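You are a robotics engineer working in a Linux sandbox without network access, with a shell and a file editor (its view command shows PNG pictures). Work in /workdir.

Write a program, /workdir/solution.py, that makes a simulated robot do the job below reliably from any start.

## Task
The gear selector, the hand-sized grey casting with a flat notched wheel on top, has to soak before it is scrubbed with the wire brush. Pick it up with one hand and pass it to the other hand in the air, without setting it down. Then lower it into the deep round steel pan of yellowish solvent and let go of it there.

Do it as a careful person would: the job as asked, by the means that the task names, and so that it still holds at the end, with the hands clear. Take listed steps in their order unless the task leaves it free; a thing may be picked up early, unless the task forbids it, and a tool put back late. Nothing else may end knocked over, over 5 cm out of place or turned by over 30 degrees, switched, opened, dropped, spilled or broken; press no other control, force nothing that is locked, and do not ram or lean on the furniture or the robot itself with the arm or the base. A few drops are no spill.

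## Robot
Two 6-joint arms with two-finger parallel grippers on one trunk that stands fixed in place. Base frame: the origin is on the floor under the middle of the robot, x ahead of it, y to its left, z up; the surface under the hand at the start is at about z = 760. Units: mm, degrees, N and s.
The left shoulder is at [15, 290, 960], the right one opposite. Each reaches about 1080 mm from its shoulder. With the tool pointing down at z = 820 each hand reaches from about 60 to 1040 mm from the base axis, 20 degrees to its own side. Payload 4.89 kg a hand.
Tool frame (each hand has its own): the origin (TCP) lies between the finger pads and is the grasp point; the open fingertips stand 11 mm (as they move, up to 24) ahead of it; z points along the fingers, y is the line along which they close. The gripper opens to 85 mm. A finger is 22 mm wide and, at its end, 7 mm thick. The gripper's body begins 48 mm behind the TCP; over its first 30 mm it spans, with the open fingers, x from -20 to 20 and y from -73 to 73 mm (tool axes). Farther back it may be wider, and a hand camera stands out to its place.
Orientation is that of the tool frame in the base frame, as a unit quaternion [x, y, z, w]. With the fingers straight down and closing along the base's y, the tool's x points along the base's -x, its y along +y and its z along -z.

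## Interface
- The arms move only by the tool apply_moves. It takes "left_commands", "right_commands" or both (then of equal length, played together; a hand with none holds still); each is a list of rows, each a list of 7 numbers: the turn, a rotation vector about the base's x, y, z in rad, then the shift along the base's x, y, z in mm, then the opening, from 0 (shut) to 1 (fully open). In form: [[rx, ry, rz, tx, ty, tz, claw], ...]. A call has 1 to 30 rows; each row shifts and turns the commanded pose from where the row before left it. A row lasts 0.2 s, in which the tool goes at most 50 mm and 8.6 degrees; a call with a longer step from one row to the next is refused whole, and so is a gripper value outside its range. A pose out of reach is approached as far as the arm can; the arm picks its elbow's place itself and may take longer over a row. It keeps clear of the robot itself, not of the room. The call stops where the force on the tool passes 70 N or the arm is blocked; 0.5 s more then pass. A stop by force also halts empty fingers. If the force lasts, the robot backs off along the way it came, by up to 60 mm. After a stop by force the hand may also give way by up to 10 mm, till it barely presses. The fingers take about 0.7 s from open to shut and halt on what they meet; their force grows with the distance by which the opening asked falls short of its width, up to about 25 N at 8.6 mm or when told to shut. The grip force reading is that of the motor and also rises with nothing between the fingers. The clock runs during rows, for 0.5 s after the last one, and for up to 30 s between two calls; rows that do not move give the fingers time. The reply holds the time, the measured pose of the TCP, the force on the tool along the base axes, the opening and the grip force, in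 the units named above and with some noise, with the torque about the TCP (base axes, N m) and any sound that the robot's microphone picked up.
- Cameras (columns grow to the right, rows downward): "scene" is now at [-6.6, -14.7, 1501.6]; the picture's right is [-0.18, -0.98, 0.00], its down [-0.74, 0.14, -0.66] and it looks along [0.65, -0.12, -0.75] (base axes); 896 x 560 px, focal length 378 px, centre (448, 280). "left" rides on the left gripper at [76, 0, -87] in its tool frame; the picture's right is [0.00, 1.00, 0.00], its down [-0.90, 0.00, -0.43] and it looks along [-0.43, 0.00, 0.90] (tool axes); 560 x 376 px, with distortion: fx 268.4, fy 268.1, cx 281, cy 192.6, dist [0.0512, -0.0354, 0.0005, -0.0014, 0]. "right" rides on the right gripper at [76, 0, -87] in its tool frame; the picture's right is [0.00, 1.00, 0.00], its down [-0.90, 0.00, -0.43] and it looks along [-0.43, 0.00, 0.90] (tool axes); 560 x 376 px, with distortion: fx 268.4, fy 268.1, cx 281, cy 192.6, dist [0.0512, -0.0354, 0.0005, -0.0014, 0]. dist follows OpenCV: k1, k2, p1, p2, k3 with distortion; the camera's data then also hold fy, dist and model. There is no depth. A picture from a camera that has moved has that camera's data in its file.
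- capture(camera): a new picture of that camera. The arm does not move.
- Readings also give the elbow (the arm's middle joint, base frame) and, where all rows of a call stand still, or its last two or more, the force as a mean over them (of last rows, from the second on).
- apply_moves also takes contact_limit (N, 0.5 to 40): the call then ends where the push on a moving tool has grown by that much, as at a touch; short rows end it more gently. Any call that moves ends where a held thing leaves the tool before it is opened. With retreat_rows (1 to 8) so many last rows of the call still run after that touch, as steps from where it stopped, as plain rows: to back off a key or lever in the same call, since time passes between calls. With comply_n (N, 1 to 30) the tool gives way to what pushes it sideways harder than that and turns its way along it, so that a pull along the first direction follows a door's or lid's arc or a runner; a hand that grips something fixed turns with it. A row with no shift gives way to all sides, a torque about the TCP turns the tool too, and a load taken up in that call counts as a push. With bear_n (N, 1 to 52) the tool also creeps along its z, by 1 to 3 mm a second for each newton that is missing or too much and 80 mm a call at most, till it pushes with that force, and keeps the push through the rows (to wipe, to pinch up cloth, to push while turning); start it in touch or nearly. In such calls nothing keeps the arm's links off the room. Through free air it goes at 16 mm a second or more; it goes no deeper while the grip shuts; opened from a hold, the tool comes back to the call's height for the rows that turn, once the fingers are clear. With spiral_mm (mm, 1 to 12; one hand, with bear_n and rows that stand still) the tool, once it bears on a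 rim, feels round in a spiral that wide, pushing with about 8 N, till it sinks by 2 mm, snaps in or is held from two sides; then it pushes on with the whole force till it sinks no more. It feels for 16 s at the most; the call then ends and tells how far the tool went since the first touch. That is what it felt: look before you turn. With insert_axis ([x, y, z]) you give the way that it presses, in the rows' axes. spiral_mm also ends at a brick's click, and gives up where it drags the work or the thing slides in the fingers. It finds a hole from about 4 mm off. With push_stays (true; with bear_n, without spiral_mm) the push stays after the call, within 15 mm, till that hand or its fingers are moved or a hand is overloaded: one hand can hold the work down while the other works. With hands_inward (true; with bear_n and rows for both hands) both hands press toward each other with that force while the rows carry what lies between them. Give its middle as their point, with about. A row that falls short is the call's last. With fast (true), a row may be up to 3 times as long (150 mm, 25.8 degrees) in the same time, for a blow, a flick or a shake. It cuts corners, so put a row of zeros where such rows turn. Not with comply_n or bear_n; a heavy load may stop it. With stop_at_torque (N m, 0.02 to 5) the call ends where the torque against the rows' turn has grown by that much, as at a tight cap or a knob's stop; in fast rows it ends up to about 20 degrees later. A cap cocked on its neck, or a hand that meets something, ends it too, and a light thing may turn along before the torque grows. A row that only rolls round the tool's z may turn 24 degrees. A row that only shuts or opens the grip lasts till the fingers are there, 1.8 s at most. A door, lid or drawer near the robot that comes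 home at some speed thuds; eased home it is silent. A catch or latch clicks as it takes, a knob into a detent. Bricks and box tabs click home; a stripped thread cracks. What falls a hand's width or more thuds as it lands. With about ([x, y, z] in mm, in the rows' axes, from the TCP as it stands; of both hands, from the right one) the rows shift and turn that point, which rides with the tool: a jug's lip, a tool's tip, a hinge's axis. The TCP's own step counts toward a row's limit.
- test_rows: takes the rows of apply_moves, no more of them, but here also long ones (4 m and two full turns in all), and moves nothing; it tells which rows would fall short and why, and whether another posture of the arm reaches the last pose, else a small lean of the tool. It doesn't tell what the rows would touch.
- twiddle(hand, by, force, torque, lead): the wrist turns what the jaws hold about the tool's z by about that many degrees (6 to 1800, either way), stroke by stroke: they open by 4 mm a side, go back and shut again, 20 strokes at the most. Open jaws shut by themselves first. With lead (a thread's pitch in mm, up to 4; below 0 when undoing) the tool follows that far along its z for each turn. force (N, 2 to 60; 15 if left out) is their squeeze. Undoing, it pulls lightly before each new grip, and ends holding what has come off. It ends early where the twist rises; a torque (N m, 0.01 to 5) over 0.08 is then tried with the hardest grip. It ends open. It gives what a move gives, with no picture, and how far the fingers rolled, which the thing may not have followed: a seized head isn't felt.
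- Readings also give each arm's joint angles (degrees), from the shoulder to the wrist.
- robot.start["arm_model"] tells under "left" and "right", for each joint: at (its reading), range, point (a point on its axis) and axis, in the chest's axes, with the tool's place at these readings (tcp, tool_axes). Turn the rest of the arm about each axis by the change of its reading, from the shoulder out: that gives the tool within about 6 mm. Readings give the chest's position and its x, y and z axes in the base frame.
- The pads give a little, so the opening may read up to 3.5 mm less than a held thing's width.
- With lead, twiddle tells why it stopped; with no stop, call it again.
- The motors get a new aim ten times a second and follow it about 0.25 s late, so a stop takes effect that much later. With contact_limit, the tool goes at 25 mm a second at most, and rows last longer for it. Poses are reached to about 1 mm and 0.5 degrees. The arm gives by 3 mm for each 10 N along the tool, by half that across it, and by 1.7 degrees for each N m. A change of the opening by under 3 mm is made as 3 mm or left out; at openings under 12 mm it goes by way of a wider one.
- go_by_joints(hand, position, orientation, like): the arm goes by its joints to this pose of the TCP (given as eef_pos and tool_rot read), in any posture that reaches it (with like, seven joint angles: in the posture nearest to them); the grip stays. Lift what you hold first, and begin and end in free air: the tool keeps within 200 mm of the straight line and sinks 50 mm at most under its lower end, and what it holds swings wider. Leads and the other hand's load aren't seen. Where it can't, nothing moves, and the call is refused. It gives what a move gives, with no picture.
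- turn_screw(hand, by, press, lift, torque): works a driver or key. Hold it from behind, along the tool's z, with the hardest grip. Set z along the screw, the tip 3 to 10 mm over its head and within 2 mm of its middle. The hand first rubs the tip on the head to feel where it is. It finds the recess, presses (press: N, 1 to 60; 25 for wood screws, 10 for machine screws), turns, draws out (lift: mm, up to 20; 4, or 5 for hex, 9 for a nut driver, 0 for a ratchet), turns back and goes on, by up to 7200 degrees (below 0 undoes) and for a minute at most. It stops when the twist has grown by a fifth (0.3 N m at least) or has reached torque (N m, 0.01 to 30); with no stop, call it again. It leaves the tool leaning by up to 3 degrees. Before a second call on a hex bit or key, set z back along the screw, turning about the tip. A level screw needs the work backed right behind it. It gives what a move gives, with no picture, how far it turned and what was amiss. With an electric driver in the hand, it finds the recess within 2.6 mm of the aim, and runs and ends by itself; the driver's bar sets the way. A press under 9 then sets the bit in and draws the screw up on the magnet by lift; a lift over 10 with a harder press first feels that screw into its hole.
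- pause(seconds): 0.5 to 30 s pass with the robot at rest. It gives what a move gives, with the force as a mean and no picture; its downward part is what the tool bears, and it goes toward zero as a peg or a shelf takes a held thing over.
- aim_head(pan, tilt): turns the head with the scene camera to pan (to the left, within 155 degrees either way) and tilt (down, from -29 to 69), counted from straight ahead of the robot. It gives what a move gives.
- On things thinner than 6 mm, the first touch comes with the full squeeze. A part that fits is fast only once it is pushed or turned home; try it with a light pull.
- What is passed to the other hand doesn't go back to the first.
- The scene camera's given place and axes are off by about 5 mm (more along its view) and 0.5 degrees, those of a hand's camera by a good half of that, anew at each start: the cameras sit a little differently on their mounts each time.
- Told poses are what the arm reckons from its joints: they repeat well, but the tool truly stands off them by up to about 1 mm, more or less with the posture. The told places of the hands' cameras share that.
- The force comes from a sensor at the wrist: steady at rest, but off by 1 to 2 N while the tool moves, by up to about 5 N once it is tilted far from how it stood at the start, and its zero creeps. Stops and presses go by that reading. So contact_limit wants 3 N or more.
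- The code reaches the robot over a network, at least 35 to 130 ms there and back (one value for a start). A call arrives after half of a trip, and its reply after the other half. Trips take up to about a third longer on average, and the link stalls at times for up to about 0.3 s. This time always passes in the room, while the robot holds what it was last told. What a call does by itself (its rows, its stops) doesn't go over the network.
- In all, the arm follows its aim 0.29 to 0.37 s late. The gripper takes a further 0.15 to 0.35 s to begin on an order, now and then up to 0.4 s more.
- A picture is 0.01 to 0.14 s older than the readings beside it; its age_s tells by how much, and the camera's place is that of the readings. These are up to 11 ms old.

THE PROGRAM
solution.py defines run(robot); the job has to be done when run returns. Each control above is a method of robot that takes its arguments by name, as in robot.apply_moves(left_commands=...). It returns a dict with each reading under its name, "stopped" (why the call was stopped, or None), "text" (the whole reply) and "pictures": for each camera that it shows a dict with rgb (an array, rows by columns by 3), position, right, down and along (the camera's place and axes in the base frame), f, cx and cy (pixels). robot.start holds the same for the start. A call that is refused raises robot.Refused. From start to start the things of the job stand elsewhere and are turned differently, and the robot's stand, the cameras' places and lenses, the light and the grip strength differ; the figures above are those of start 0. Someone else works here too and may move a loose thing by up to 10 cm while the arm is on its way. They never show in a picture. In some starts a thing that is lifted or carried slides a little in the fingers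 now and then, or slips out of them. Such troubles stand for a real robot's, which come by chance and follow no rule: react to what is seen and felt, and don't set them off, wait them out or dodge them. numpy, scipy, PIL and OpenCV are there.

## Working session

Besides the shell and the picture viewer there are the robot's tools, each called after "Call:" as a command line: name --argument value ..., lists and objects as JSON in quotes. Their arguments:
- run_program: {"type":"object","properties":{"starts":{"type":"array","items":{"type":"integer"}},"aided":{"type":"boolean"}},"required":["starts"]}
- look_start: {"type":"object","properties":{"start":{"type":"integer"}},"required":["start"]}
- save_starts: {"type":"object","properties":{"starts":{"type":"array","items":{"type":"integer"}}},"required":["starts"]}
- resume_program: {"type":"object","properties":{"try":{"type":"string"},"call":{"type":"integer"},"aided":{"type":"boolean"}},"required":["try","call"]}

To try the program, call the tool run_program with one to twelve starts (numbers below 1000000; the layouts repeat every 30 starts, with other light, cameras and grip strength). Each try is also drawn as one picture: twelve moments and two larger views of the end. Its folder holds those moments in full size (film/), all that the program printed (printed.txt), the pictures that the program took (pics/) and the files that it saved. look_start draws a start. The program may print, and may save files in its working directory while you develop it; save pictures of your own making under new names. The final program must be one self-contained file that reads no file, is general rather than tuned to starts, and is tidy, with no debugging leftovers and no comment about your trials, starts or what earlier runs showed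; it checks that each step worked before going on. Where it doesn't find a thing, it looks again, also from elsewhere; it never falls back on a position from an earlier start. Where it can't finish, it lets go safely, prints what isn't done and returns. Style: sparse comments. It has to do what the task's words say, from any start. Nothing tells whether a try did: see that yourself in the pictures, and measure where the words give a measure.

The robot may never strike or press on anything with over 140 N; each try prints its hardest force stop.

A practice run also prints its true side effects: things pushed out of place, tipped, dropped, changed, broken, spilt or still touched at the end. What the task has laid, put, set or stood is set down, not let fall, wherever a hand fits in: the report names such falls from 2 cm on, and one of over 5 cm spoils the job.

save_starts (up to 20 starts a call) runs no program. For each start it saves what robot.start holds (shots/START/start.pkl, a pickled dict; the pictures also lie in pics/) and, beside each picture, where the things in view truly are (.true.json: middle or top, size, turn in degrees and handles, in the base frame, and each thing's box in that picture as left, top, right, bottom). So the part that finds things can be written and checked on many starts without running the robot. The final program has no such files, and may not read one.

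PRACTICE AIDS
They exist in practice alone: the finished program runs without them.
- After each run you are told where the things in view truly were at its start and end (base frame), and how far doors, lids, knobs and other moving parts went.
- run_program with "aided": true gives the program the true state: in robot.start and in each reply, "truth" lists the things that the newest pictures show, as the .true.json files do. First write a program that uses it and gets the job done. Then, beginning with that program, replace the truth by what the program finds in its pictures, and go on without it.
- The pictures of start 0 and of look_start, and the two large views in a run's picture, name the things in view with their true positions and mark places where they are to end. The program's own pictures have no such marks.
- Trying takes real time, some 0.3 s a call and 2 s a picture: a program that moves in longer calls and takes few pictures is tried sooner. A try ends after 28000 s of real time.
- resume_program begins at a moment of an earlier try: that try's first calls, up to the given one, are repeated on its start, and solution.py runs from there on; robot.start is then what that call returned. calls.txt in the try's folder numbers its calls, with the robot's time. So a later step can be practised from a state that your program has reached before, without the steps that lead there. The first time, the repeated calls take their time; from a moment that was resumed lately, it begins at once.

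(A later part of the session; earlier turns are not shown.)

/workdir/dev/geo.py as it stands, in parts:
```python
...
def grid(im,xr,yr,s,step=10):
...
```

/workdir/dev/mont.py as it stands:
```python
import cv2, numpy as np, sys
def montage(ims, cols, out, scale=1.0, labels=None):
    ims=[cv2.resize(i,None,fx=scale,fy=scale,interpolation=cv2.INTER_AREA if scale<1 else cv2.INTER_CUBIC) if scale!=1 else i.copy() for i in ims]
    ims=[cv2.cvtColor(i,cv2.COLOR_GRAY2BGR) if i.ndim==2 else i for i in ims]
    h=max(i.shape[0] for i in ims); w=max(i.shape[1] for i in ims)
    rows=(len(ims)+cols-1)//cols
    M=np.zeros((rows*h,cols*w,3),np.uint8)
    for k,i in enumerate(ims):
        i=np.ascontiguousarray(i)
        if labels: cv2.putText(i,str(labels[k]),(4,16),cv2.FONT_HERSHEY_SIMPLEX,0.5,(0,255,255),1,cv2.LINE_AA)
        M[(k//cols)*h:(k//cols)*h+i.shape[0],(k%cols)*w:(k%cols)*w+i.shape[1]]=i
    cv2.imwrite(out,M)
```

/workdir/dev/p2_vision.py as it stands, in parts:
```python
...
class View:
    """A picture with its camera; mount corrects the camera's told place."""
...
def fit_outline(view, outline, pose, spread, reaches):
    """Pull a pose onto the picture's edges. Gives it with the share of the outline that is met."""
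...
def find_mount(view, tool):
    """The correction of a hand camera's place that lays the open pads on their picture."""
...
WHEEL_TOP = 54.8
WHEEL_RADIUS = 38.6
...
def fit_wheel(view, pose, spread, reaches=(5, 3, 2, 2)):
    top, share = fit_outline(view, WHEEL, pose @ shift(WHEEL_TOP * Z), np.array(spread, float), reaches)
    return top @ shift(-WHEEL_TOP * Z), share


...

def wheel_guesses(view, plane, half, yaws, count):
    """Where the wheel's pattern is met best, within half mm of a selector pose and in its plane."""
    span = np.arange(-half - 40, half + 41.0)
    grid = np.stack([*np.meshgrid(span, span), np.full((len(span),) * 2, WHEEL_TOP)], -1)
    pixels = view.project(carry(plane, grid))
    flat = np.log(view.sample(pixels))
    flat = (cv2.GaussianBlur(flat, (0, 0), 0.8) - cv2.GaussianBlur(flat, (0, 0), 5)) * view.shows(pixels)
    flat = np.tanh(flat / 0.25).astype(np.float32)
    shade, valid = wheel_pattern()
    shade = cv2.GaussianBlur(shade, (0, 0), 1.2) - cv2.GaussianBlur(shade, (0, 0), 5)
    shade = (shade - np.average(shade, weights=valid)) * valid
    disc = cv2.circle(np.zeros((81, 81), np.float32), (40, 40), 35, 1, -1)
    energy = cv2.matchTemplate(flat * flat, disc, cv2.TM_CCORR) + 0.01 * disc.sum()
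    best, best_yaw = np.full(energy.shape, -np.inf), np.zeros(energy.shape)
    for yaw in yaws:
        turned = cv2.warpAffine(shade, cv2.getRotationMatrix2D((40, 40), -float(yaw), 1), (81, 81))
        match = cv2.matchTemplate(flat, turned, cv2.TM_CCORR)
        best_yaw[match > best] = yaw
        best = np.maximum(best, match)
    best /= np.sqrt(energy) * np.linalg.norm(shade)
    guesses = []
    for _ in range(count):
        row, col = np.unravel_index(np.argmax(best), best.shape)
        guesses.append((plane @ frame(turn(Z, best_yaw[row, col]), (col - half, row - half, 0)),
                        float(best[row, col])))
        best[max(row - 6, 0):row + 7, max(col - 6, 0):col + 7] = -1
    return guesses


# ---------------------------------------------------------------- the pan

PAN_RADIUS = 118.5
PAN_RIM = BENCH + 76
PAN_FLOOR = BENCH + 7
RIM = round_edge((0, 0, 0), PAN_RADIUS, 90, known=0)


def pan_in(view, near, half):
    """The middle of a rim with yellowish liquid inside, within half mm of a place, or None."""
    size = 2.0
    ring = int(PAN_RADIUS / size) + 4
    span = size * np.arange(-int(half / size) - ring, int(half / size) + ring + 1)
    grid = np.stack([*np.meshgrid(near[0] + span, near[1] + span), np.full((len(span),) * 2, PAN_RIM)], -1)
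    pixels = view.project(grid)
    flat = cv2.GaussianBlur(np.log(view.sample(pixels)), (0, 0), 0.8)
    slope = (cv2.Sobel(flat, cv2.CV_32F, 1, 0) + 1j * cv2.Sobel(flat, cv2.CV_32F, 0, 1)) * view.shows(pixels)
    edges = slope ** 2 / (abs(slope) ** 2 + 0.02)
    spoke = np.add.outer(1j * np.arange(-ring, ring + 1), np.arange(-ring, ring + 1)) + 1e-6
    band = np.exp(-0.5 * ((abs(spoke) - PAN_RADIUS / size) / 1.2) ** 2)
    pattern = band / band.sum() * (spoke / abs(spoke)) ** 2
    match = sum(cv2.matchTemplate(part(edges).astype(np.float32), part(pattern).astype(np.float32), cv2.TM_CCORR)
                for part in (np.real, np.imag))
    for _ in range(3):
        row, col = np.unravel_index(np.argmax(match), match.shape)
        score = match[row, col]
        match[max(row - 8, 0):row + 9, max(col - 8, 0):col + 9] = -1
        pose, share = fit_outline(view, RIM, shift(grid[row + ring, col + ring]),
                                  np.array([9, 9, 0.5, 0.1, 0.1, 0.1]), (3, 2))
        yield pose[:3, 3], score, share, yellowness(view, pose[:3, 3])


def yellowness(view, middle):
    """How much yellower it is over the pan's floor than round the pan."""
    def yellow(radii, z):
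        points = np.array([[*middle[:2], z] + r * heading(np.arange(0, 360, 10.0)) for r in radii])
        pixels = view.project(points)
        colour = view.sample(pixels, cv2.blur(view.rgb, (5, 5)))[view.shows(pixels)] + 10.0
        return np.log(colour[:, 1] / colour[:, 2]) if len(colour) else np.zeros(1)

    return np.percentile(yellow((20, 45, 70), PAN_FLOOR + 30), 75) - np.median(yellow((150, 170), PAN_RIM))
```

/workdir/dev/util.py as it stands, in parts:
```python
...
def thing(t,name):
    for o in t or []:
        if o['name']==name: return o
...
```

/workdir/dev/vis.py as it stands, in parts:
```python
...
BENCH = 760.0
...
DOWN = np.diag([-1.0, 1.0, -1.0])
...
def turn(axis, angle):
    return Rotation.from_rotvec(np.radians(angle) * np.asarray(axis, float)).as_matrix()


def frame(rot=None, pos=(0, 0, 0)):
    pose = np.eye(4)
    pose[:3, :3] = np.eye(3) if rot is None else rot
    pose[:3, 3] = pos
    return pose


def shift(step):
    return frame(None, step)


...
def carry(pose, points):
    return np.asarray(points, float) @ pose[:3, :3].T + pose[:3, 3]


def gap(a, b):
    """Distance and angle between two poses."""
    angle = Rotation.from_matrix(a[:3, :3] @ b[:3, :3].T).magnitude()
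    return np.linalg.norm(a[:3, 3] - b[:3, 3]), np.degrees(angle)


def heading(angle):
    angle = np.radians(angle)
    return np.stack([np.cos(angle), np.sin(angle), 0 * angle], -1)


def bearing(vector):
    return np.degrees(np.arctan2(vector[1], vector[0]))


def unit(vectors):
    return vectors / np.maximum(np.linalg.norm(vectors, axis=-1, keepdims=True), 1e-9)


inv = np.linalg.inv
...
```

```bash
cd /workdir; python - <<'E'
s=open('dev/p2_vision.py').read()
i=s.index("    for _ in range(3):\n        row, col = np.unravel_index(np.argmax(match)");j=s.index("def yellowness")
s=s[:i]+'''    for _ in range(3):
        row, col = np.unravel_index(np.argmax(match), match.shape)
        if match[row, col] < least:
            return None
        middle = grid[row + ring, col + ring]
        if yellowness(view, middle) > 0.06:
            return fit_outline(view, RIM, shift(middle), np.array([9, 9, 0.5, 0.1, 0.1, 0.1]), (3, 2))[0][:3, 3]
        match[max(row - 8, 0):row + 9, max(col - 8, 0):col + 9] = -1
    return None


'''+s[j:]
s=s.replace("def pan_in(view, near, half):","def pan_in(view, near, half, least=0.57):")
s=s.replace('''    guesses = []
    for _ in range(count):
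        row, col = np.unravel_index(np.argmax(best), best.shape)
        guesses.append((plane @ frame(turn(Z, best_yaw[row, col]), (col - half, row - half, 0)),
                        float(best[row, col])))
        best[max(row - 6, 0):row + 7, max(col - 6, 0):col + 7] = -1
    return guesses
''','''    row, col = np.unravel_index(np.argmax(best), best.shape)
    return plane @ frame(turn(Z, best_yaw[row, col]), (col - half, row - half, 0)), float(best[row, col])


def standing_in(view, near, half, floor=BENCH):
    """The pose of the selector standing within half mm of a place, or None."""
    guess, match = match_wheel(view, shift((near[0], near[1], floor)), half, range(0, 360, 6))
    pose, share = fit_wheel(view, guess, (9, 9, 0.4, 0.1, 0.1, 20))
    return pose if match > 0.42 and share > 0.62 else None


def held_in(view, expected):
    """The pose of the selector in the fingers, which may have slid or turned there, or None."""
    middle = shift(50 * Z)
    best, best_share = None, 0.6
    for tilt in (0, -12, 12, -24, 24):
        for drop in (0, 8):
            plane = expected @ middle @ frame(turn(Y, tilt), -drop * Z) @ inv(middle)
            guess, _ = match_wheel(view, plane, 16, range(-18, 19, 6))
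            pose, share = fit_wheel(view, guess, (9, 9, 9, 9, 9, 20), (8, 5, 3, 2, 2))
            if share > best_share:
                best, best_share = pose, share
        if best_share > 0.72:
            break
    return best
''').replace("def wheel_guesses(view, plane, half, yaws, count):","def match_wheel(view, plane, half, yaws):")
open('dev/p2_vision.py','w').write(s)
E
cat > dev/p3_grips.py <<'E'


# ---------------------------------------------------------------- shapes and grips

def prism(corners, low, high):
    """Points on the side walls of an upright prism."""
    corners = np.array(corners, float)
    ring = np.vstack([np.linspace(a, b, int(np.linalg.norm(b - a) / 4) + 1, endpoint=False)
                      for a, b in zip(corners, np.roll(corners, -1, 0))])
    return np.array([[x, y, z] for x, y in ring for z in np.linspace(low, high, int((high - low) / 6) + 2)])


def block(x0, x1, y0, y1, low, high):
    return prism([(x0, y0), (x1, y0), (x1, y1), (x0, y1)], low, high)


def arc(radius, first, last):
    return list(radius * heading(np.arange(first, last + 1, 15.0))[:, :2])


CASTING = np.vstack([
    prism([(41.5, -23), *(np.array(arc(1, 0, 180)) * (41.5, 37.5) - (0, 5)), (-41.5, -23)], 0, 38),
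    prism([*arc(34.5, -155, 100), (-25, 32.5), (-52, 29), (-58, 25), (-60, 18), (-48, 0)], 38, 42),
    block(-59, 59, -23, -17, 14, 28), block(-9, 9, -53, -23, 11, 29), block(46, 62, 3.5, 37.5, 33, 57)])
FITTINGS = np.vstack([
    block(4, 20, -27, -18, 56, 63), block(46, 62, 3.5, 37.5, 56, 57),
    prism([(-37, 27), (-43, 29), (-48, 26), (-45, 0), (-52, -13), (-47, -16), (-35, 0)], 56, 62)])
SELECTOR = np.vstack([CASTING, FITTINGS, prism(arc(WHEEL_RADIUS, 0, 345), 45, WHEEL_TOP)])
WHEEL_WIDTH = 2 * WHEEL_RADIUS
OPEN = 85.0
SHORT_OPEN = 70.0


def hand_links(width):
    """A hand as bars in the tool's y-z plane: two ends, a radius, and the reach along x."""
    pad = width / 2
    y, z = pad + 7.5, np.sqrt(57.5 ** 2 - (pad - 5.7) ** 2) - 77.5
    finger = np.array([(pad + 4, z + 40.5, pad + 4, z + 11, 4, -11, 11),
                       (pad + 7, z + 28, pad + 10, z + 6, 5, -10, 10),
                       (y, z, y + 18, z - 6.5, 6, -13.5, 13.5),
                       (y, z, 13.2, -77.5, 6, -19.5, 19.5),
                       (y + 18, z - 6.5, y + 11, z - 50, 6, -13.5, 13.5)])
    body = [(-14, -65, 14, -65, 10, -20, 20), (-35, -88, 35, -88, 18, -30, 30), (0, -120, 0, -200, 38, -38, 38),
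            (-3, -103, 3, -103, 18, 40, 102), (0, -88, 0, -115, 12, -58, -36)]
    return np.vstack([finger, finger * (-1, 1, -1, 1, 1, 1, 1), body])


def hand_skin(width):
    points = []
    for y0, z0, y1, z1, radius, x0, x1 in hand_links(width):
        spine = np.linspace((y0, z0), (y1, z1), int(np.hypot(y1 - y0, z1 - z0) / 10) + 2)
        round_it = radius * heading(np.arange(0, 360, 60.0 if radius < 8 else 30.0))[:, :2]
        points += [(x, *(p + q)) for x in np.linspace(x0, x1, 3) for p in spine for q in round_it]
    return np.array(points)


def clearance(tool, width, points):
    """The least distance from a hand at this pose to the points."""
    links, p = hand_links(width), carry(inv(tool), points)
    bar, offset = links[:, 2:4] - links[:, :2], p[:, None, 1:] - links[:, :2]
    share = np.clip(np.sum(offset * bar, -1) / np.sum(bar * bar, -1), 0, 1)
    round_it = np.linalg.norm(offset - share[..., None] * bar, axis=-1) - links[:, 4]
    beside = np.maximum(links[:, 5] - p[:, :1], p[:, :1] - links[:, 6])
    outside = np.hypot(np.maximum(round_it, 0), np.maximum(beside, 0))
    return float(np.min(outside + np.minimum(np.maximum(round_it, beside), 0)))


def rim_grips():
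    """Tool poses, in the selector's frame, that take the wheel by its rim; the plainest first."""
    options = [(abs(lean + 3) + 2 * abs(side) + 0.8 * min(abs(across - 100), 6 + abs(across - 65)), across, lean, side)
               for across in range(60, 116, 5) for lean in range(-45, 46, 5) for side in (-10, -5, 0, 5, 10)]
    for _, across, lean, side in sorted(options):
        rot = turn(Z, across - 90) @ turn(Y, -lean) @ turn(X, side) @ DOWN
        depth = 3.5 - abs(lean) / 8 - abs(side) / 3
        yield frame(rot, 50 * Z + depth * rot[:, 2])


def flat_grips(giver):
    """Tool poses that take the selector by its foot and its wheel's top, with their room beside the giver."""
    skin = carry(giver, hand_skin(WHEEL_WIDTH))
    skin = skin[np.linalg.norm(skin - 30 * Z, axis=1) < 190]
    grips = []
    for side in (*range(65, 121, 5), *range(225, 251, 5)):
        out = heading(float(side))
        if abs(out @ giver[:3, 1]) > 0.87:
            continue
        for offset in (-9, -4.5, 0, 4.5, 9):
            grip = frame(np.column_stack([np.cross(out, Z), Z, -out]),
                         28 * out + offset * np.cross(Z, out) + WHEEL_TOP / 2 * Z)
            own = clearance(grip, WHEEL_TOP + 2, FITTINGS)
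            for pose in (grip, grip @ frame(turn(Z, 180))) if own > 2 else ():
                room = min(own, *(clearance(pose, width, skin) for width in (WHEEL_TOP, SHORT_OPEN)))
                grips.append((room - 0.1 * abs(offset), pose))
    return sorted((g for g in grips if g[0] > 1.5), key=lambda g: -g[0])
E
cat > dev/p4_arms.py <<'E'


# ---------------------------------------------------------------- arms

class Trouble(Exception):
    """A step did not work out."""


class Dropped(Trouble):
    """The selector has left the fingers."""


class Arm:
    """Joint angles for a tool pose, in the posture that the arm starts in."""

    def __init__(self, model, chest, sign):
        joints = [0, 1, 3, 4, 5, 6]
        points, axes = np.array(model['point'])[joints] + chest, np.array(model['axis'])[joints]
        wrist = points[5] + axes[5] * ((points[4] - points[5]) @ axes[5])
        self.sign, self.base = sign, points[0]
        self.upper, self.fore = (np.linalg.norm(np.cross(points[k + 1] - points[k], axes[1])) for k in (1, 2))
        self.side = (wrist - self.base) @ axes[1]
        self.wrist = np.linalg.norm(wrist - points[4])
        self.tool = np.linalg.norm(np.array(model['tcp']) + chest - wrist)
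        self.range = np.array(model['range'], float)[joints]

    def joints(self, pose):
        """None where the pose is out of reach, or near a limit or a singular posture."""
        x, y, z = pose[:3, :3].T
        wrist = pose[:3, 3] - self.tool * z - self.base
        out = np.hypot(*wrist[:2])
        if out < abs(self.side) + 90:
            return None
        swing = bearing(wrist) - np.degrees(np.arcsin(self.side / out))
        ahead, across = heading(swing), heading(swing + 90)
        link = unit(np.cross(z, across))
        end = wrist - self.wrist * link
        length = np.hypot(end @ ahead, end[2])
        if abs(z @ across) > 0.88 or not 200 < length < self.upper + self.fore - 4:
            return None
        elbow = np.arccos((length ** 2 - self.upper ** 2 - self.fore ** 2) / (2 * self.upper * self.fore))
        shoulder = np.arctan2(end @ ahead, end[2]) - np.arctan2(self.fore * np.sin(elbow),
                                                                self.upper + self.fore * np.cos(elbow))
        angles = np.degrees([-self.sign * np.radians(swing), shoulder, elbow,
                             shoulder + elbow + np.arctan2(link[2], link @ ahead),
                             np.arccos(-self.sign * (z @ across)), self.sign * np.arctan2(-y @ link, -x @ link)])
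        inside = np.all((angles > self.range[:, 0] + 4) & (angles < self.range[:, 1] - 4))
        return angles if inside else None

    def reaches(self, *poses):
        return all(self.joints(pose) is not None for pose in poses)

    def within_reach(self, pose):
        """The pose, drawn toward the shoulder as far as need be."""
        inward = unit((self.base - pose[:3, 3]) * (1, 1, 0))
        poses = (shift(d * inward) @ pose for d in range(0, 200, 10))
        return next((p for p in poses if self.reaches(p, shift(-5 * inward) @ p)), None)

    def way(self, start, goal, step=45.0, angle=8.0):
        """Poses along a straight line, eased in and out, that turn whichever way the wrist allows."""
        change = goal[:3, :3] @ start[:3, :3].T
        quat = Rotation.from_matrix(change).as_quat()
        spin = (2 * bearing((quat[3], quat[2])) + 180) % 360 - 180
        tilt = np.degrees(Rotation.from_matrix(turn(Z, -spin) @ change).as_rotvec())
        for spin in (spin, spin - np.copysign(360, spin)):
            rows = max(gap(start, goal)[0] / step, np.hypot(spin, np.linalg.norm(tilt)) / angle)
            times = np.linspace(0, 1, int(1.5 * rows) + 3)
            poses = [frame(turn(Z, spin * t) @ turn(tilt, t) @ start[:3, :3],
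                           start[:3, 3] + t * (goal[:3, 3] - start[:3, 3])) for t in times ** 2 * (3 - 2 * times)]
            angles = [self.joints(pose) for pose in poses]
            first = next((k for k, a in enumerate(angles[:4]) if a is not None), 0)
            if all(a is not None for a in angles[first:]) and np.all(abs(np.diff(angles[first:], axis=0)) < 40):
                return poses
        return None


class Hand:
    """One arm with its gripper and camera."""

    def __init__(self, robot, readings, name):
        self.robot, self.readings, self.name = robot, readings, name
        self.arm = Arm(readings['arm_model'][name], np.array(readings['chest position']), 1 if name == 'left' else -1)
        self.opening = OPEN
        self.holding = None
        self.mount = None
        self.home = self.pose

    def read(self, what):
        return np.array(self.readings[f'{self.name}_{what}'], float)

    @property
    def pose(self):
        return frame(Rotation.from_quat(self.read('tool_rot')).as_matrix(), self.read('eef_pos'))

    def send(self, rows, **options):
        rows = [[*map(float, row), self.opening / OPEN] for row in rows]
        self.readings.update(self.robot.apply_moves(**{f'{self.name}_commands': rows}, **options))
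        stopped = self.readings['stopped']
        if self.holding and ('left the tool' in (stopped or '') or self.read('width') < self.holding - 7):
            self.holding = None
            raise Dropped(f'the selector slipped out of the {self.name} hand')
        return stopped

    def go(self, goal, touch=None, step=45.0, angle=8.0):
        """Move along a straight line. False if it ends at a touch of that many newtons."""
        if self.holding:
            step, angle = min(step, 30.0), min(angle, 6.0)
        poses = self.arm.way(self.pose, goal, step, angle)
        if poses is None:
            raise Trouble(f'the {self.name} arm has no way to {np.round(goal[:3, 3])}')
        rows = [[*Rotation.from_matrix(b[:3, :3] @ a[:3, :3].T).as_rotvec(), *(b[:3, 3] - a[:3, 3])]
                for a, b in zip(poses, poses[1:])]
        for first in range(0, len(rows), 30):
            stopped = self.send(rows[first:first + 30], **({'contact_limit': touch} if touch else {}))
            if stopped and touch:
                return False
            if stopped:
                raise Trouble(f'the {self.name} arm was stopped: {stopped}')
        distance, off = gap(self.pose, goal)
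        if distance > 8 or off > 4:
            raise Trouble(f'the {self.name} arm fell short of {np.round(goal[:3, 3])}')
        return True

    def set_opening(self, width):
        if width > self.opening:
            self.holding = None
        self.opening = width
        self.send([np.zeros(6)])
        return float(self.read('width'))

    def seize(self, width):
        """Shut firmly, but only a little past this width. True if the jaws halt there."""
        reached = self.set_opening(width - 11)
        self.holding = width if abs(reached - width + 0.5) < 3.5 else None
        return self.holding is not None

    def force(self):
        self.readings.update(self.robot.pause(seconds=0.6))
        return self.read('mean force')

    def view(self, picture=None):
        picture = picture or self.robot.capture(camera=self.name)['pictures'][self.name]
        if self.mount is None and self.read('width') > OPEN - 0.5:
            mount, share = find_mount(View(picture), self.pose)
            self.mount = mount if share > 0.8 else None
        return View(picture, self.mount)
E
cat > dev/p5_job.py <<'E'


# ---------------------------------------------------------------- the job

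SLOPE = 38.0
CARRY = PAN_RIM + 25
SURVEY = [(780, 150), (780, -200), (740, 480), (740, -480), (500, 250), (500, -250)]


def back(pose, distance):
    return pose @ shift(-distance * Z)


def at_height(tool, grip, lowest):
    """The tool pose, raised or lowered till the lowest point of the held selector is at this height."""
    return shift((lowest - carry(tool @ inv(grip), SELECTOR)[:, 2].min()) * Z) @ tool


def sloping(grip, place, direction):
    """A selector pose, with its middle at a place, that has the hand of a flat grip pointing down a slope."""
    rot = turn(Z, direction) @ turn(Y, SLOPE) @ turn(Z, -bearing(grip[:3, 2]))
    return frame(rot, np.asarray(place) - 28 * rot[:, 2])


def strain(angles):
    """How far a posture is from an easy one."""
    return np.inf if angles is None else float(np.sum(((angles[2:] - (95, 90, 90, 0)) / (50, 80, 35, 200)) ** 2))


class Job:
    def __init__(self, robot):
        self.robot = robot
        self.readings = dict(robot.start)
        self.hands = [Hand(robot, self.readings, name) for name in ('left', 'right')]
        self.pan = None

    def scene(self):
        return View(self.robot.capture(camera='scene')['pictures']['scene'])

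    def find_pan(self):
        self.pan = pan_in(self.scene(), (650, 0), 600)
        if self.pan is None:
            raise Trouble('the pan is not to be seen')

    def find_selector(self, hands):
        for x, y in SURVEY:
            hand = min(hands, key=lambda h: abs(h.arm.base[1] - y))
            pose = hand.arm.within_reach(frame(turn(Y, 8) @ DOWN, (x, y, BENCH + 320)))
            hand.go(pose)
            found = standing_in(hand.view(), (x + 50, y), 330)
            if found is not None:
                return found
        raise Trouble('the selector is not to be seen')

    def plan_pick(self, hand, part, passing):
        for grip in rim_grips():
            options = []
            for turned in (grip, grip @ frame(turn(Z, 180))):
                tool = part @ turned
                if hand.arm.reaches(tool, back(tool, 45), shift(25 * Z) @ tool):
                    options.append((abs(hand.arm.joints(tool)[5]) - 200 * tool[2, 0], turned))
            if options and clearance(grip, WHEEL_WIDTH, np.vstack([CASTING, FITTINGS])) > 0:
                for _, turned in sorted(options, key=lambda o: o[0]):
                    flats = flat_grips(turned) if passing else [(99, None)]
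                    if flats and flats[0][0] > 4.5:
                        return turned
        raise Trouble('the selector is out of reach')

    def pick(self, hand, part, passing):
        """Take the standing selector by its wheel and lift it. Gives the grip."""
        hand.set_opening(OPEN)
        grip = self.plan_pick(hand, part, passing)
        for distance in (130, 45):
            hand.go(hand.arm.within_reach(back(part @ grip, distance)))
            seen = standing_in(hand.view(), part[:3, 3], 130)
            if seen is None or gap(seen, part)[0] > 15:
                raise Trouble('the selector is not where it was')
            part = seen
        hand.go(back(part @ grip, 35))
        if not hand.go(part @ grip, touch=4.0):
            raise Trouble('a finger met something on its way round the wheel')
        empty = hand.force()
        if not hand.seize(WHEEL_WIDTH):
            raise Trouble('the jaws missed the wheel')
        hand.go(shift(25 * Z) @ hand.pose, step=8)
        print('weight', hand.force() - empty)
        return self.regrip(hand, grip)

    def regrip(self, hand, grip):
        """The rim grip as it now is."""
        part = held_in(hand.view(), hand.pose @ inv(grip))
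        if part is None:
            raise Trouble('the wheel is not seen between the fingers')
        return inv(part) @ hand.pose

    def plan_pass(self, giver, taker, grip):
        flats = flat_grips(grip)
        if not flats:
            raise Trouble('there is no room for the second hand')
        flats = [flat for room, flat in flats if room > flats[0][0] - 0.5][:4]
        options = []
        for flat in flats:
            for x in (480, 540, 600, 660):
                for y in range(-300, 351, 50):
                    apart = np.hypot(x - self.pan[0], y - self.pan[1])
                    if apart < PAN_RADIUS + 130:
                        continue
                    for direction in -taker.arm.sign * np.arange(20, 111, 15):
                        part = sloping(flat, (x, y, CARRY + 45), direction)
                        cost = strain(giver.arm.joints(part @ grip)) + strain(taker.arm.joints(part @ flat)) \
                            + (apart + gap(part, giver.pose)[0]) / 200
                        options.append((cost, part, flat))
        for cost, part, flat in sorted(options, key=lambda o: o[0]):
            if cost < np.inf and taker.arm.reaches(back(part @ flat, 110)) \
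                    and giver.arm.reaches(back(part @ grip, 120)):
                return part, flat
        raise Trouble('the hands find no place to meet')

    def hand_over(self, giver, taker, grip):
        giver.go(giver.arm.within_reach(at_height(giver.pose, grip, CARRY)))
        part, flat = self.plan_pass(giver, taker, grip)
        upright = at_height(frame(turn(Z, bearing(part[:3, :3] @ flat[:3, 2]) - bearing(flat[:3, 2])), part[:3, 3]) @ grip,
                            grip, CARRY)
        giver.go(upright)
        giver.go(part @ grip)
        taker.set_opening(SHORT_OPEN)
        taker.go(shift(60 * Z) @ back(part @ flat, 160))
        grip = self.regrip(giver, grip)
        part = giver.pose @ inv(grip)
        flats = flat_grips(grip)
        room, flat = next((r, f) for r, f in flats if gap(f, flat)[1] < 25)
        print('room', room, np.round(flat[:3, 3]), bearing(-flat[:3, 2]))
        taker.go(back(part @ flat, 75))
        if not taker.go(part @ flat, touch=4.0):
            raise Trouble('the second hand met something')
        self.scene(), taker.view()
        empty = taker.force()
        if not taker.seize(WHEEL_TOP):
            raise Trouble('the second hand missed')
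        giver.view()
        giver.set_opening(OPEN)
        print('away', giver.go(back(giver.pose, 50), touch=6.0))
        giver.go(back(giver.pose, 70))
        print('weight', taker.force() - empty)
        giver.view()
        giver.go(giver.home)
        return flat

    def lower(self, hand, grip):
        self.find_pan()
        options = []
        for direction in -hand.arm.sign * np.arange(-30, 121, 15):
            tool = sloping(grip, self.pan + 18 * heading(direction), direction) @ grip
            low, high = at_height(tool, grip, PAN_FLOOR), at_height(tool, grip, CARRY)
            options.append((strain(hand.arm.joints(low)) + strain(hand.arm.joints(high)) + gap(high, hand.pose)[1] / 60, low, high))
        _, low, high = min(options, key=lambda o: o[0])
        hand.go(high)
        hand.view(), self.scene()
        hand.go(shift(30 * Z) @ low, touch=6.0)
        print('touch', hand.go(shift(-12 * Z) @ low, touch=3.0, step=3), hand.pose[2, 3] - low[2, 3])
        hand.view(), self.scene()
        hand.set_opening(SHORT_OPEN)
        hand.view()
        print('out', hand.go(back(hand.pose, 45), touch=6.0))
        hand.view()
        hand.go(shift(100 * Z) @ hand.pose)
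        hand.go(frame(turn(Y, 8) @ DOWN, (*self.pan[:2], BENCH + 280)))
        hand.set_opening(OPEN)
        print('final', standing_in(hand.view(), self.pan, 90, PAN_FLOOR))

    def run(self):
        for hand in self.hands:
            hand.view(self.robot.start['pictures'][hand.name])
        self.find_pan()
        giver, taker = self.hands
        for _ in range(4):
            try:
                part = self.find_selector(self.hands)
                grip = self.pick(giver, part, True)
                grip = self.hand_over(giver, taker, grip)
                break
            except Trouble as trouble:
                print(trouble)
                if giver.holding or taker.holding:
                    return
                giver.set_opening(OPEN)
                giver.go(giver.arm.within_reach(back(giver.pose, 100)))
        self.lower(taker, grip)


def run(robot):
    try:
        Job(robot).run()
    except Trouble as trouble:
        print('Not done:', trouble)
E
cat > dev/p9_dev.py <<'E'


# ---- development tail
import pickle, sys, traceback, time
np.set_printoptions(suppress=True, precision=1, linewidth=200)
class Recorder:
    def __init__(s, robot):
        s.robot = robot; s.start = robot.start; s.Refused = robot.Refused; s.log = [dict(call='start', reply=robot.start, where='')]
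    def __getattr__(s, name):
        def call(**kw):
            where = '/'.join(f'{f.name}:{f.lineno}' for f in traceback.extract_stack()[:-1] if f.name not in ('send', 'run', '<module>', 'real_run') and 'solution' in f.filename)
            r = getattr(s.robot, name)(**kw)
            s.log.append(dict(call=name, kw=kw, reply=r, where=where))
            if r.get('stopped'): print('  [%d] stopped: %s @ %s' % (len(s.log) - 1, r['stopped'], where))
            return r
        return call
real_run = run
def run(robot):
    rec = Recorder(robot)
    try:
        real_run(rec)
    finally:
        pickle.dump(rec.log, open('log.pkl', 'wb'))
E
cat > build.sh <<'E'
#!/bin/bash
cd /workdir
cat dev/p1_*.py dev/p2_*.py dev/p3_*.py dev/p4_*.py dev/p5_*.py > dev/vis.py
if [ "$1" = final ]; then cp dev/vis.py solution.py; else cat dev/vis.py dev/p9_dev.py > solution.py; fi
python -c "import ast;ast.parse(open('solution.py').read())" && wc -l solution.py
E
chmod +x build.sh; ./build.sh
cat > /tmp/t.py <<'E'
import sys;sys.path.insert(0,'dev')
from util import *
class R: pass
for i in range(30):
    r=R();r.start=pickle.load(open(f'shots/{i}/start.pkl','rb'))
    t=json.load(open(f'shots/{i}/pics/000_scene.true.json'))['things']
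    g=thing(t,'gear selector');T=frame(turn(Z,g['yaw']),g['centre'])@shift((-0.6,-2.1,-28.5))
    j=Job(r);j.pan=np.array([*thing(t,'parts wash pan')['centre'][:2],836]);L,Rr=j.hands
    t0=time.time()
    try: grip=j.plan_pick(L,T,True)
    except Trouble as e: print(i,e);continue
    t1=time.time()
    tl=T@grip;j.readings['left_eef_pos']=tl[:3,3];j.readings['left_tool_rot']=Rotation.from_matrix(tl[:3,:3]).as_quat()
    part,flat=j.plan_pass(L,Rr,grip)
    print(i,'al %.0f tilt %.0f'%(bearing(grip[:3,1])%180,np.degrees(np.arccos(-grip[2,2]))),L.arm.joints(tl).round(),'room %.1f'%flat_grips(grip)[0][0],'be %.0f'%(bearing(-flat[:3,2])%360),'pass',part[:3,3].round(),'dir %.0f'%bearing((part@flat)[:3,2]),L.arm.joints(part@grip).round(),Rr.arm.joints(part@flat).round(),'%.1f %.1f'%(t1-t0,time.time()-t1))
print(L.arm.joints(L.home),r.start['left_joint angles'],Rr.arm.joints(Rr.home),r.start['right_joint angles'],L.arm.range)
E
python /tmp/t.py
```

```text
749 solution.py
0 al 100 tilt 5 [ 11.  52.  66. 122.  93.  38.] room 6.7 be 240 pass [584. 144. 884.] dir 20 [  7.  41.  66.  68.  76. 151.] [ 44.  39.  99. 188. 108. -75.] 0.2 0.5
1 al 102 tilt 30 [  13.   82.   15.  125.  102. -151.] room 6.0 be 70 pass [526. 190. 884.] dir 35 [  6.  43.  67.  53.  84. -29.] [ 46.  38. 103. 192.  98. -83.] 4.5 0.5
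2 al 100 tilt 20 [ 12.  77.  21. 115.  81. 153.] room 9.4 be 240 pass [526. 190. 884.] dir 35 [  2.  37.  75.  61.  76. -25.] [ 46.  38. 103. 192.  99. -83.] 0.1 0.3
3 al 100 tilt 5 [  0.  45.  76. 116.  89.  13.] room 6.7 be 240 pass [586. 240. 884.] dir 35 [ -4.  34.  78.  73.  74. -26.] [ 45.  45.  88. 185.  98. -84.] 0.1 0.4
4 al 100 tilt 5 [  9.  54.  59. 111.  86.  60.] room 6.7 be 240 pass [586. 140. 884.] dir 35 [  4.  37.  74.  74.  69. -19.] [ 38.  37. 104. 193.  93. -88.] 0.1 0.4
5 al 100 tilt 5 [ 15.  53.  64. 122.  89. -11.] room 6.7 be 240 pass [586. 190. 884.] dir 35 [  0.  35.  76.  74.  71. 157.] [ 42.  41.  96. 189.  96. -86.] 0.1 0.4
6 al 100 tilt 5 [ 15.  57.  55. 111.  95. -83.] room 6.7 be 240 pass [586. 240. 884.] dir 35 [ -4.  34.  78.  73.  74. -26.] [ 45.  45.  88. 185.  98. -84.] 0.1 0.4
7 al 100 tilt 20 [  5.  77.  21. 118.  89.  -4.] room 9.4 be 240 pass [589. 337. 884.] dir 50 [-14.  40.  71.  59.  77. 154.] [ 47.  52.  73. 177.  87.  88.] 0.1 0.3
8 al 100 tilt 0 [ 12.  71.  25.  97.  90. -53.] room 5.8 be 235 pass [646. 140. 884.] dir 35 [  3.  41.  66.  76.  68. -13.] [ 35.  41.  97. 189.  90.  90.] 0.1 0.4
9 al 100 tilt 5 [ 14.  45.  77. 124.  85. 103.] room 6.7 be 240 pass [586. 190. 884.] dir 35 [  0.  35.  76.  74.  71. -23.] [ 42.  41.  96. 189.  96. -86.] 0.1 0.4
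10 al 100 tilt 5 [  4.  54.  61. 115.  85.  94.] room 6.7 be 240 pass [646. 190. 884.] dir 35 [  0.  43.  62.  68.  71. -23.] [ 38.  44.  89. 186.  93. -88.] 0.1 0.5
11 al 100 tilt 5 [ 10.  48.  73. 122.  85. -72.] room 6.7 be 240 pass [586. 240. 884.] dir 35 [ -4.  34.  78.  73.  74. 154.] [ 45.  45.  88. 185.  98. -84.] 0.1 0.4
12 al 100 tilt 5 [ 15.  57.  56. 116.  94.  51.] room 6.7 be 240 pass [646. 140. 884.] dir 35 [  4.  45.  60.  68.  69. 161.] [ 35.  41.  97. 189.  90.  90.] 0.1 0.5
13 al 105 tilt 10 [  9.  74.  22. 103.  83. -48.] room 5.8 be 235 pass [ 666. -116.  884.] dir 110 [ 26.  35.  90. 152.  74. 102.] [ -2.  33.  87.  96.  43. -33.] 0.7 0.4
14 al 100 tilt 5 [ 13.  61.  48. 114.  91.  12.] room 6.7 be 240 pass [646. 140. 884.] dir 35 [  4.  45.  60.  68.  69. 161.] [ 35.  41.  97. 189.  90.  90.] 0.1 0.4
15 al 65 tilt 20 [ 13.  76.  22. 118.  87.  -9.] room 9.4 be 105 pass [ 666. -166.  884.] dir 110 [ 28.  41.  96. 188.  72.  22.] [ -5.  34.  85.  91.  45. -38.] 0.2 0.6
16 al 100 tilt 5 [12. 68. 31. 96. 86. 50.] room 6.7 be 240 pass [646. 140. 884.] dir 35 [  4.  45.  60.  68.  69. -19.] [ 35.  41.  97. 189.  90.  90.] 0.1 0.4
17 al 100 tilt 5 [ 12.  63.  44. 112.  90.  -1.] room 6.7 be 240 pass [586. 190. 884.] dir 35 [  0.  35.  76.  74.  71. 157.] [ 42.  41.  96. 189.  96. -86.] 0.1 0.4
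18 al 105 tilt 20 [  7.  77.  19. 109.  75. 131.] room 6.0 be 70 pass [589. 237. 884.] dir 50 [ -5.  40.  71.  61.  72. -25.] [ 40.  43.  91. 186.  82.  84.] 0.5 0.5
19 al 100 tilt 5 [ 14.  60.  47. 102.  88.  20.] room 6.7 be 240 pass [586. 140. 884.] dir 35 [  4.  37.  74.  74.  69. -19.] [ 38.  37. 104. 193.  93. -88.] 0.1 0.5
20 al 100 tilt 5 [  7.  57.  55. 116.  93.  39.] room 6.7 be 240 pass [646. 190. 884.] dir 35 [  0.  43.  62.  68.  71. 157.] [ 38.  44.  89. 186.  93. -88.] 0.1 0.5
21 al 100 tilt 7 [  9.  71.  27. 102.  84.  76.] room 9.1 be 240 pass [586. 240. 884.] dir 35 [ -6.  35.  77.  71.  70. -28.] [ 45.  45.  88. 185.  98. -84.] 0.2 0.3
22 al 115 tilt 45 [ -4.  82.  19. 125.  51. 125.] room 9.4 be 240 pass [529. 237. 884.] dir 50 [ -6.  49.  67.  38.  71. -17.] [ 44.  40.  98. 190.  85.  86.] 0.4 0.6
23 al 100 tilt 5 [ 13.  65.  41. 109.  93.  36.] room 6.7 be 240 pass [ 666. -116.  884.] dir 110 [ 21.  36.  93. 156.  57. -93.] [ -1.  33.  87.  96.  43. -33.] 0.2 0.5
24 al 100 tilt 5 [ 13.  60.  47. 104.  86.  46.] room 6.7 be 240 pass [586. 140. 884.] dir 35 [  4.  37.  74.  74.  69. -19.] [ 38.  37. 104. 193.  93. -88.] 0.1 0.5
25 al 105 tilt 35 [  14.   83.   16.  131.  103. -160.] room 6.3 be 70 pass [529. 187. 884.] dir 50 [  1.  43.  70.  50.  73. -26.] [ 40.  36. 106. 194.  82.  84.] 2.1 0.6
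26 al 100 tilt 5 [10. 68. 31. 94. 91. -6.] room 6.7 be 240 pass [646. 140. 884.] dir 35 [  4.  45.  60.  68.  69. -19.] [ 35.  41.  97. 189.  90.  90.] 0.2 0.5
27 al 100 tilt 5 [  5.  74.  22. 101.  90.  -2.] room 5.7 be 235 pass [649. 337. 884.] dir 50 [-16.  32.  81.  85.  68. -15.] [ 43.  56.  65. 173.  85.  86.] 0.2 0.3
28 al 100 tilt 5 [ 14.  62.  47. 113.  91.   7.] room 6.7 be 240 pass [584. 144. 884.] dir 20 [  7.  41.  66.  68.  76. 151.] [ 44.  39.  99. 188. 108. -75.] 0.2 0.5
29 al 100 tilt 5 [  9.  70.  29. 103.  93.  31.] room 5.7 be 235 pass [646. 290. 884.] dir 35 [ -9.  35.  75.  80.  72. -23.] [ 45.  53.  72. 176.  98. -84.] 0.1 0.4
[-9.71005413  7.34956091 88.66533511 96.01489602 90.         -9.59546261] [-9.7, 7.3, 0.0, 88.7, 96.0, 90.0, -9.7] [12.35724722  3.20477847 95.18335382 98.41254368 89.8880389  12.24267955] [12.4, 3.2, 0.0, 95.1, 98.4, 89.9, 12.3] [[-170.  170.]
 [ -95.  112.]
 [   2.  164.]
 [ -66.  273.]
 [-170.  170.]
 [-175.  175.]]
```

Call:
run_program --starts '[12,9]' --aided true

```text
start 12: the program ran to its end; ended at 78 s after 51 calls; force stops 0; side effects: none; picture: runs/009_start12/film.png
truly, at the start (base frame, mm): gear selector middle [834.0, 94.0, 788.0], turned -154.0 degrees; parts wash pan middle [626.0, -295.0, 798.0], turned 175.0 degrees; wire brush middle [844.0, -364.0, 775.0], turned 68.0 degrees; selector wheel middle [832.0, 100.0, 807.0], turned to 0.0 degrees (shut -36.0, open 36.0)
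truly, at the end (base frame, mm): gear selector middle [587.0, -275.0, 799.0], turned 51.0 degrees; parts wash pan middle [629.0, -304.0, 798.0], turned 176.0 degrees; selector wheel middle [573.0, -264.0, 807.0], turned to 0.0 degrees (shut -36.0, open 36.0); lever roller middle [544.0, -293.0, 803.0], turned to -2.4 degrees (shut 0.0, open 360.0); roller lever middle [539.0, -292.0, 788.0], turned to 0.1 degrees (shut 0.0, open 18.0); wire brush middle [844.0, -364.0, 775.0], turned 68.0 degrees; domed hub cap middle [983.0, -196.0, 798.0], turned -90.0 degrees
truly, parts that move: selector wheel turns from -36 (shut) to 36 (open) degrees: 0 at the start, 0 to 0 on the way, 0 at the end; roller lever turns from 0 (shut) to 18 (open) degrees: 0.1 at the start, 0.1 to 0.1 on the way, 0.1 at the end; lever roller turns from 0 (shut) to 360 (open) degrees: 0.1 at the start, -2.4 to 0.3 on the way, -2.4 at the end
weight [ 0.1  0.1 -5. ]
room 7.507079126558143 [-22. -20.  27.] -120.00000000000001
away True
weight [-0.3  0.1 -0.4]
  [41] stopped: stopped in row 18 (right hand): the force on the tool changed by as much as was asked; the commanded pose now lies on the row's line, as far along as the tool got @ lower:691/go:499
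touch False -0.36709036916329296
  [46] stopped: stopped in row 2 (right hand): the force on the tool changed by as much as was asked; the commanded pose now lies on the row's line, as far along as the tool got @ lower:695/go:499
out False
final None

start 9: the program ran to its end; ended at 59 s after 35 calls; force stops 0; side effects: selector is still touched; selector wheel is still touched; picture: runs/009_start9/film.png
truly, at the start (base frame, mm): gear selector middle [738.0, 99.0, 788.0], turned 79.0 degrees; parts wash pan middle [480.0, -30.0, 798.0], turned 126.0 degrees; roller lever middle [717.0, 59.0, 814.0], turned to 0.1 degrees (shut 0.0, open 18.0); selector wheel middle [744.0, 98.0, 807.0], turned to 0.0 degrees (shut -36.0, open 36.0)
truly, at the end (base frame, mm): gear selector middle [597.0, 199.0, 898.0], turned -31.0 degrees; parts wash pan middle [480.0, -30.0, 798.0], turned 126.0 degrees; selector wheel middle [605.0, 201.0, 915.0], turned to 0.0 degrees (shut -36.0, open 36.0); lever roller middle [575.0, 225.0, 929.0], turned to 0.0 degrees (shut 0.0, open 360.0); roller lever middle [579.0, 240.0, 924.0], turned to 0.1 degrees (shut 0.0, open 18.0)
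truly, parts that move: roller lever turns from 0 (shut) to 18 (open) degrees: 0.1 at the start, 0.1 to 0.1 on the way, 0.1 at the end; selector wheel turns from -36 (shut) to 36 (open) degrees: 0 at the start, 0 to 0 on the way, 0 at the end; lever roller turns from 0 (shut) to 360 (open) degrees: 0.1 at the start, 0 to 0.1 on the way, 0 at the end
weight [-0.1 -0.  -4.8]
room 9.36876511835141 [-22. -20.  27.] -120.00000000000001
away True
weight [ 1.   0.6 -0.1]
Not done: the pan is not to be seen
```

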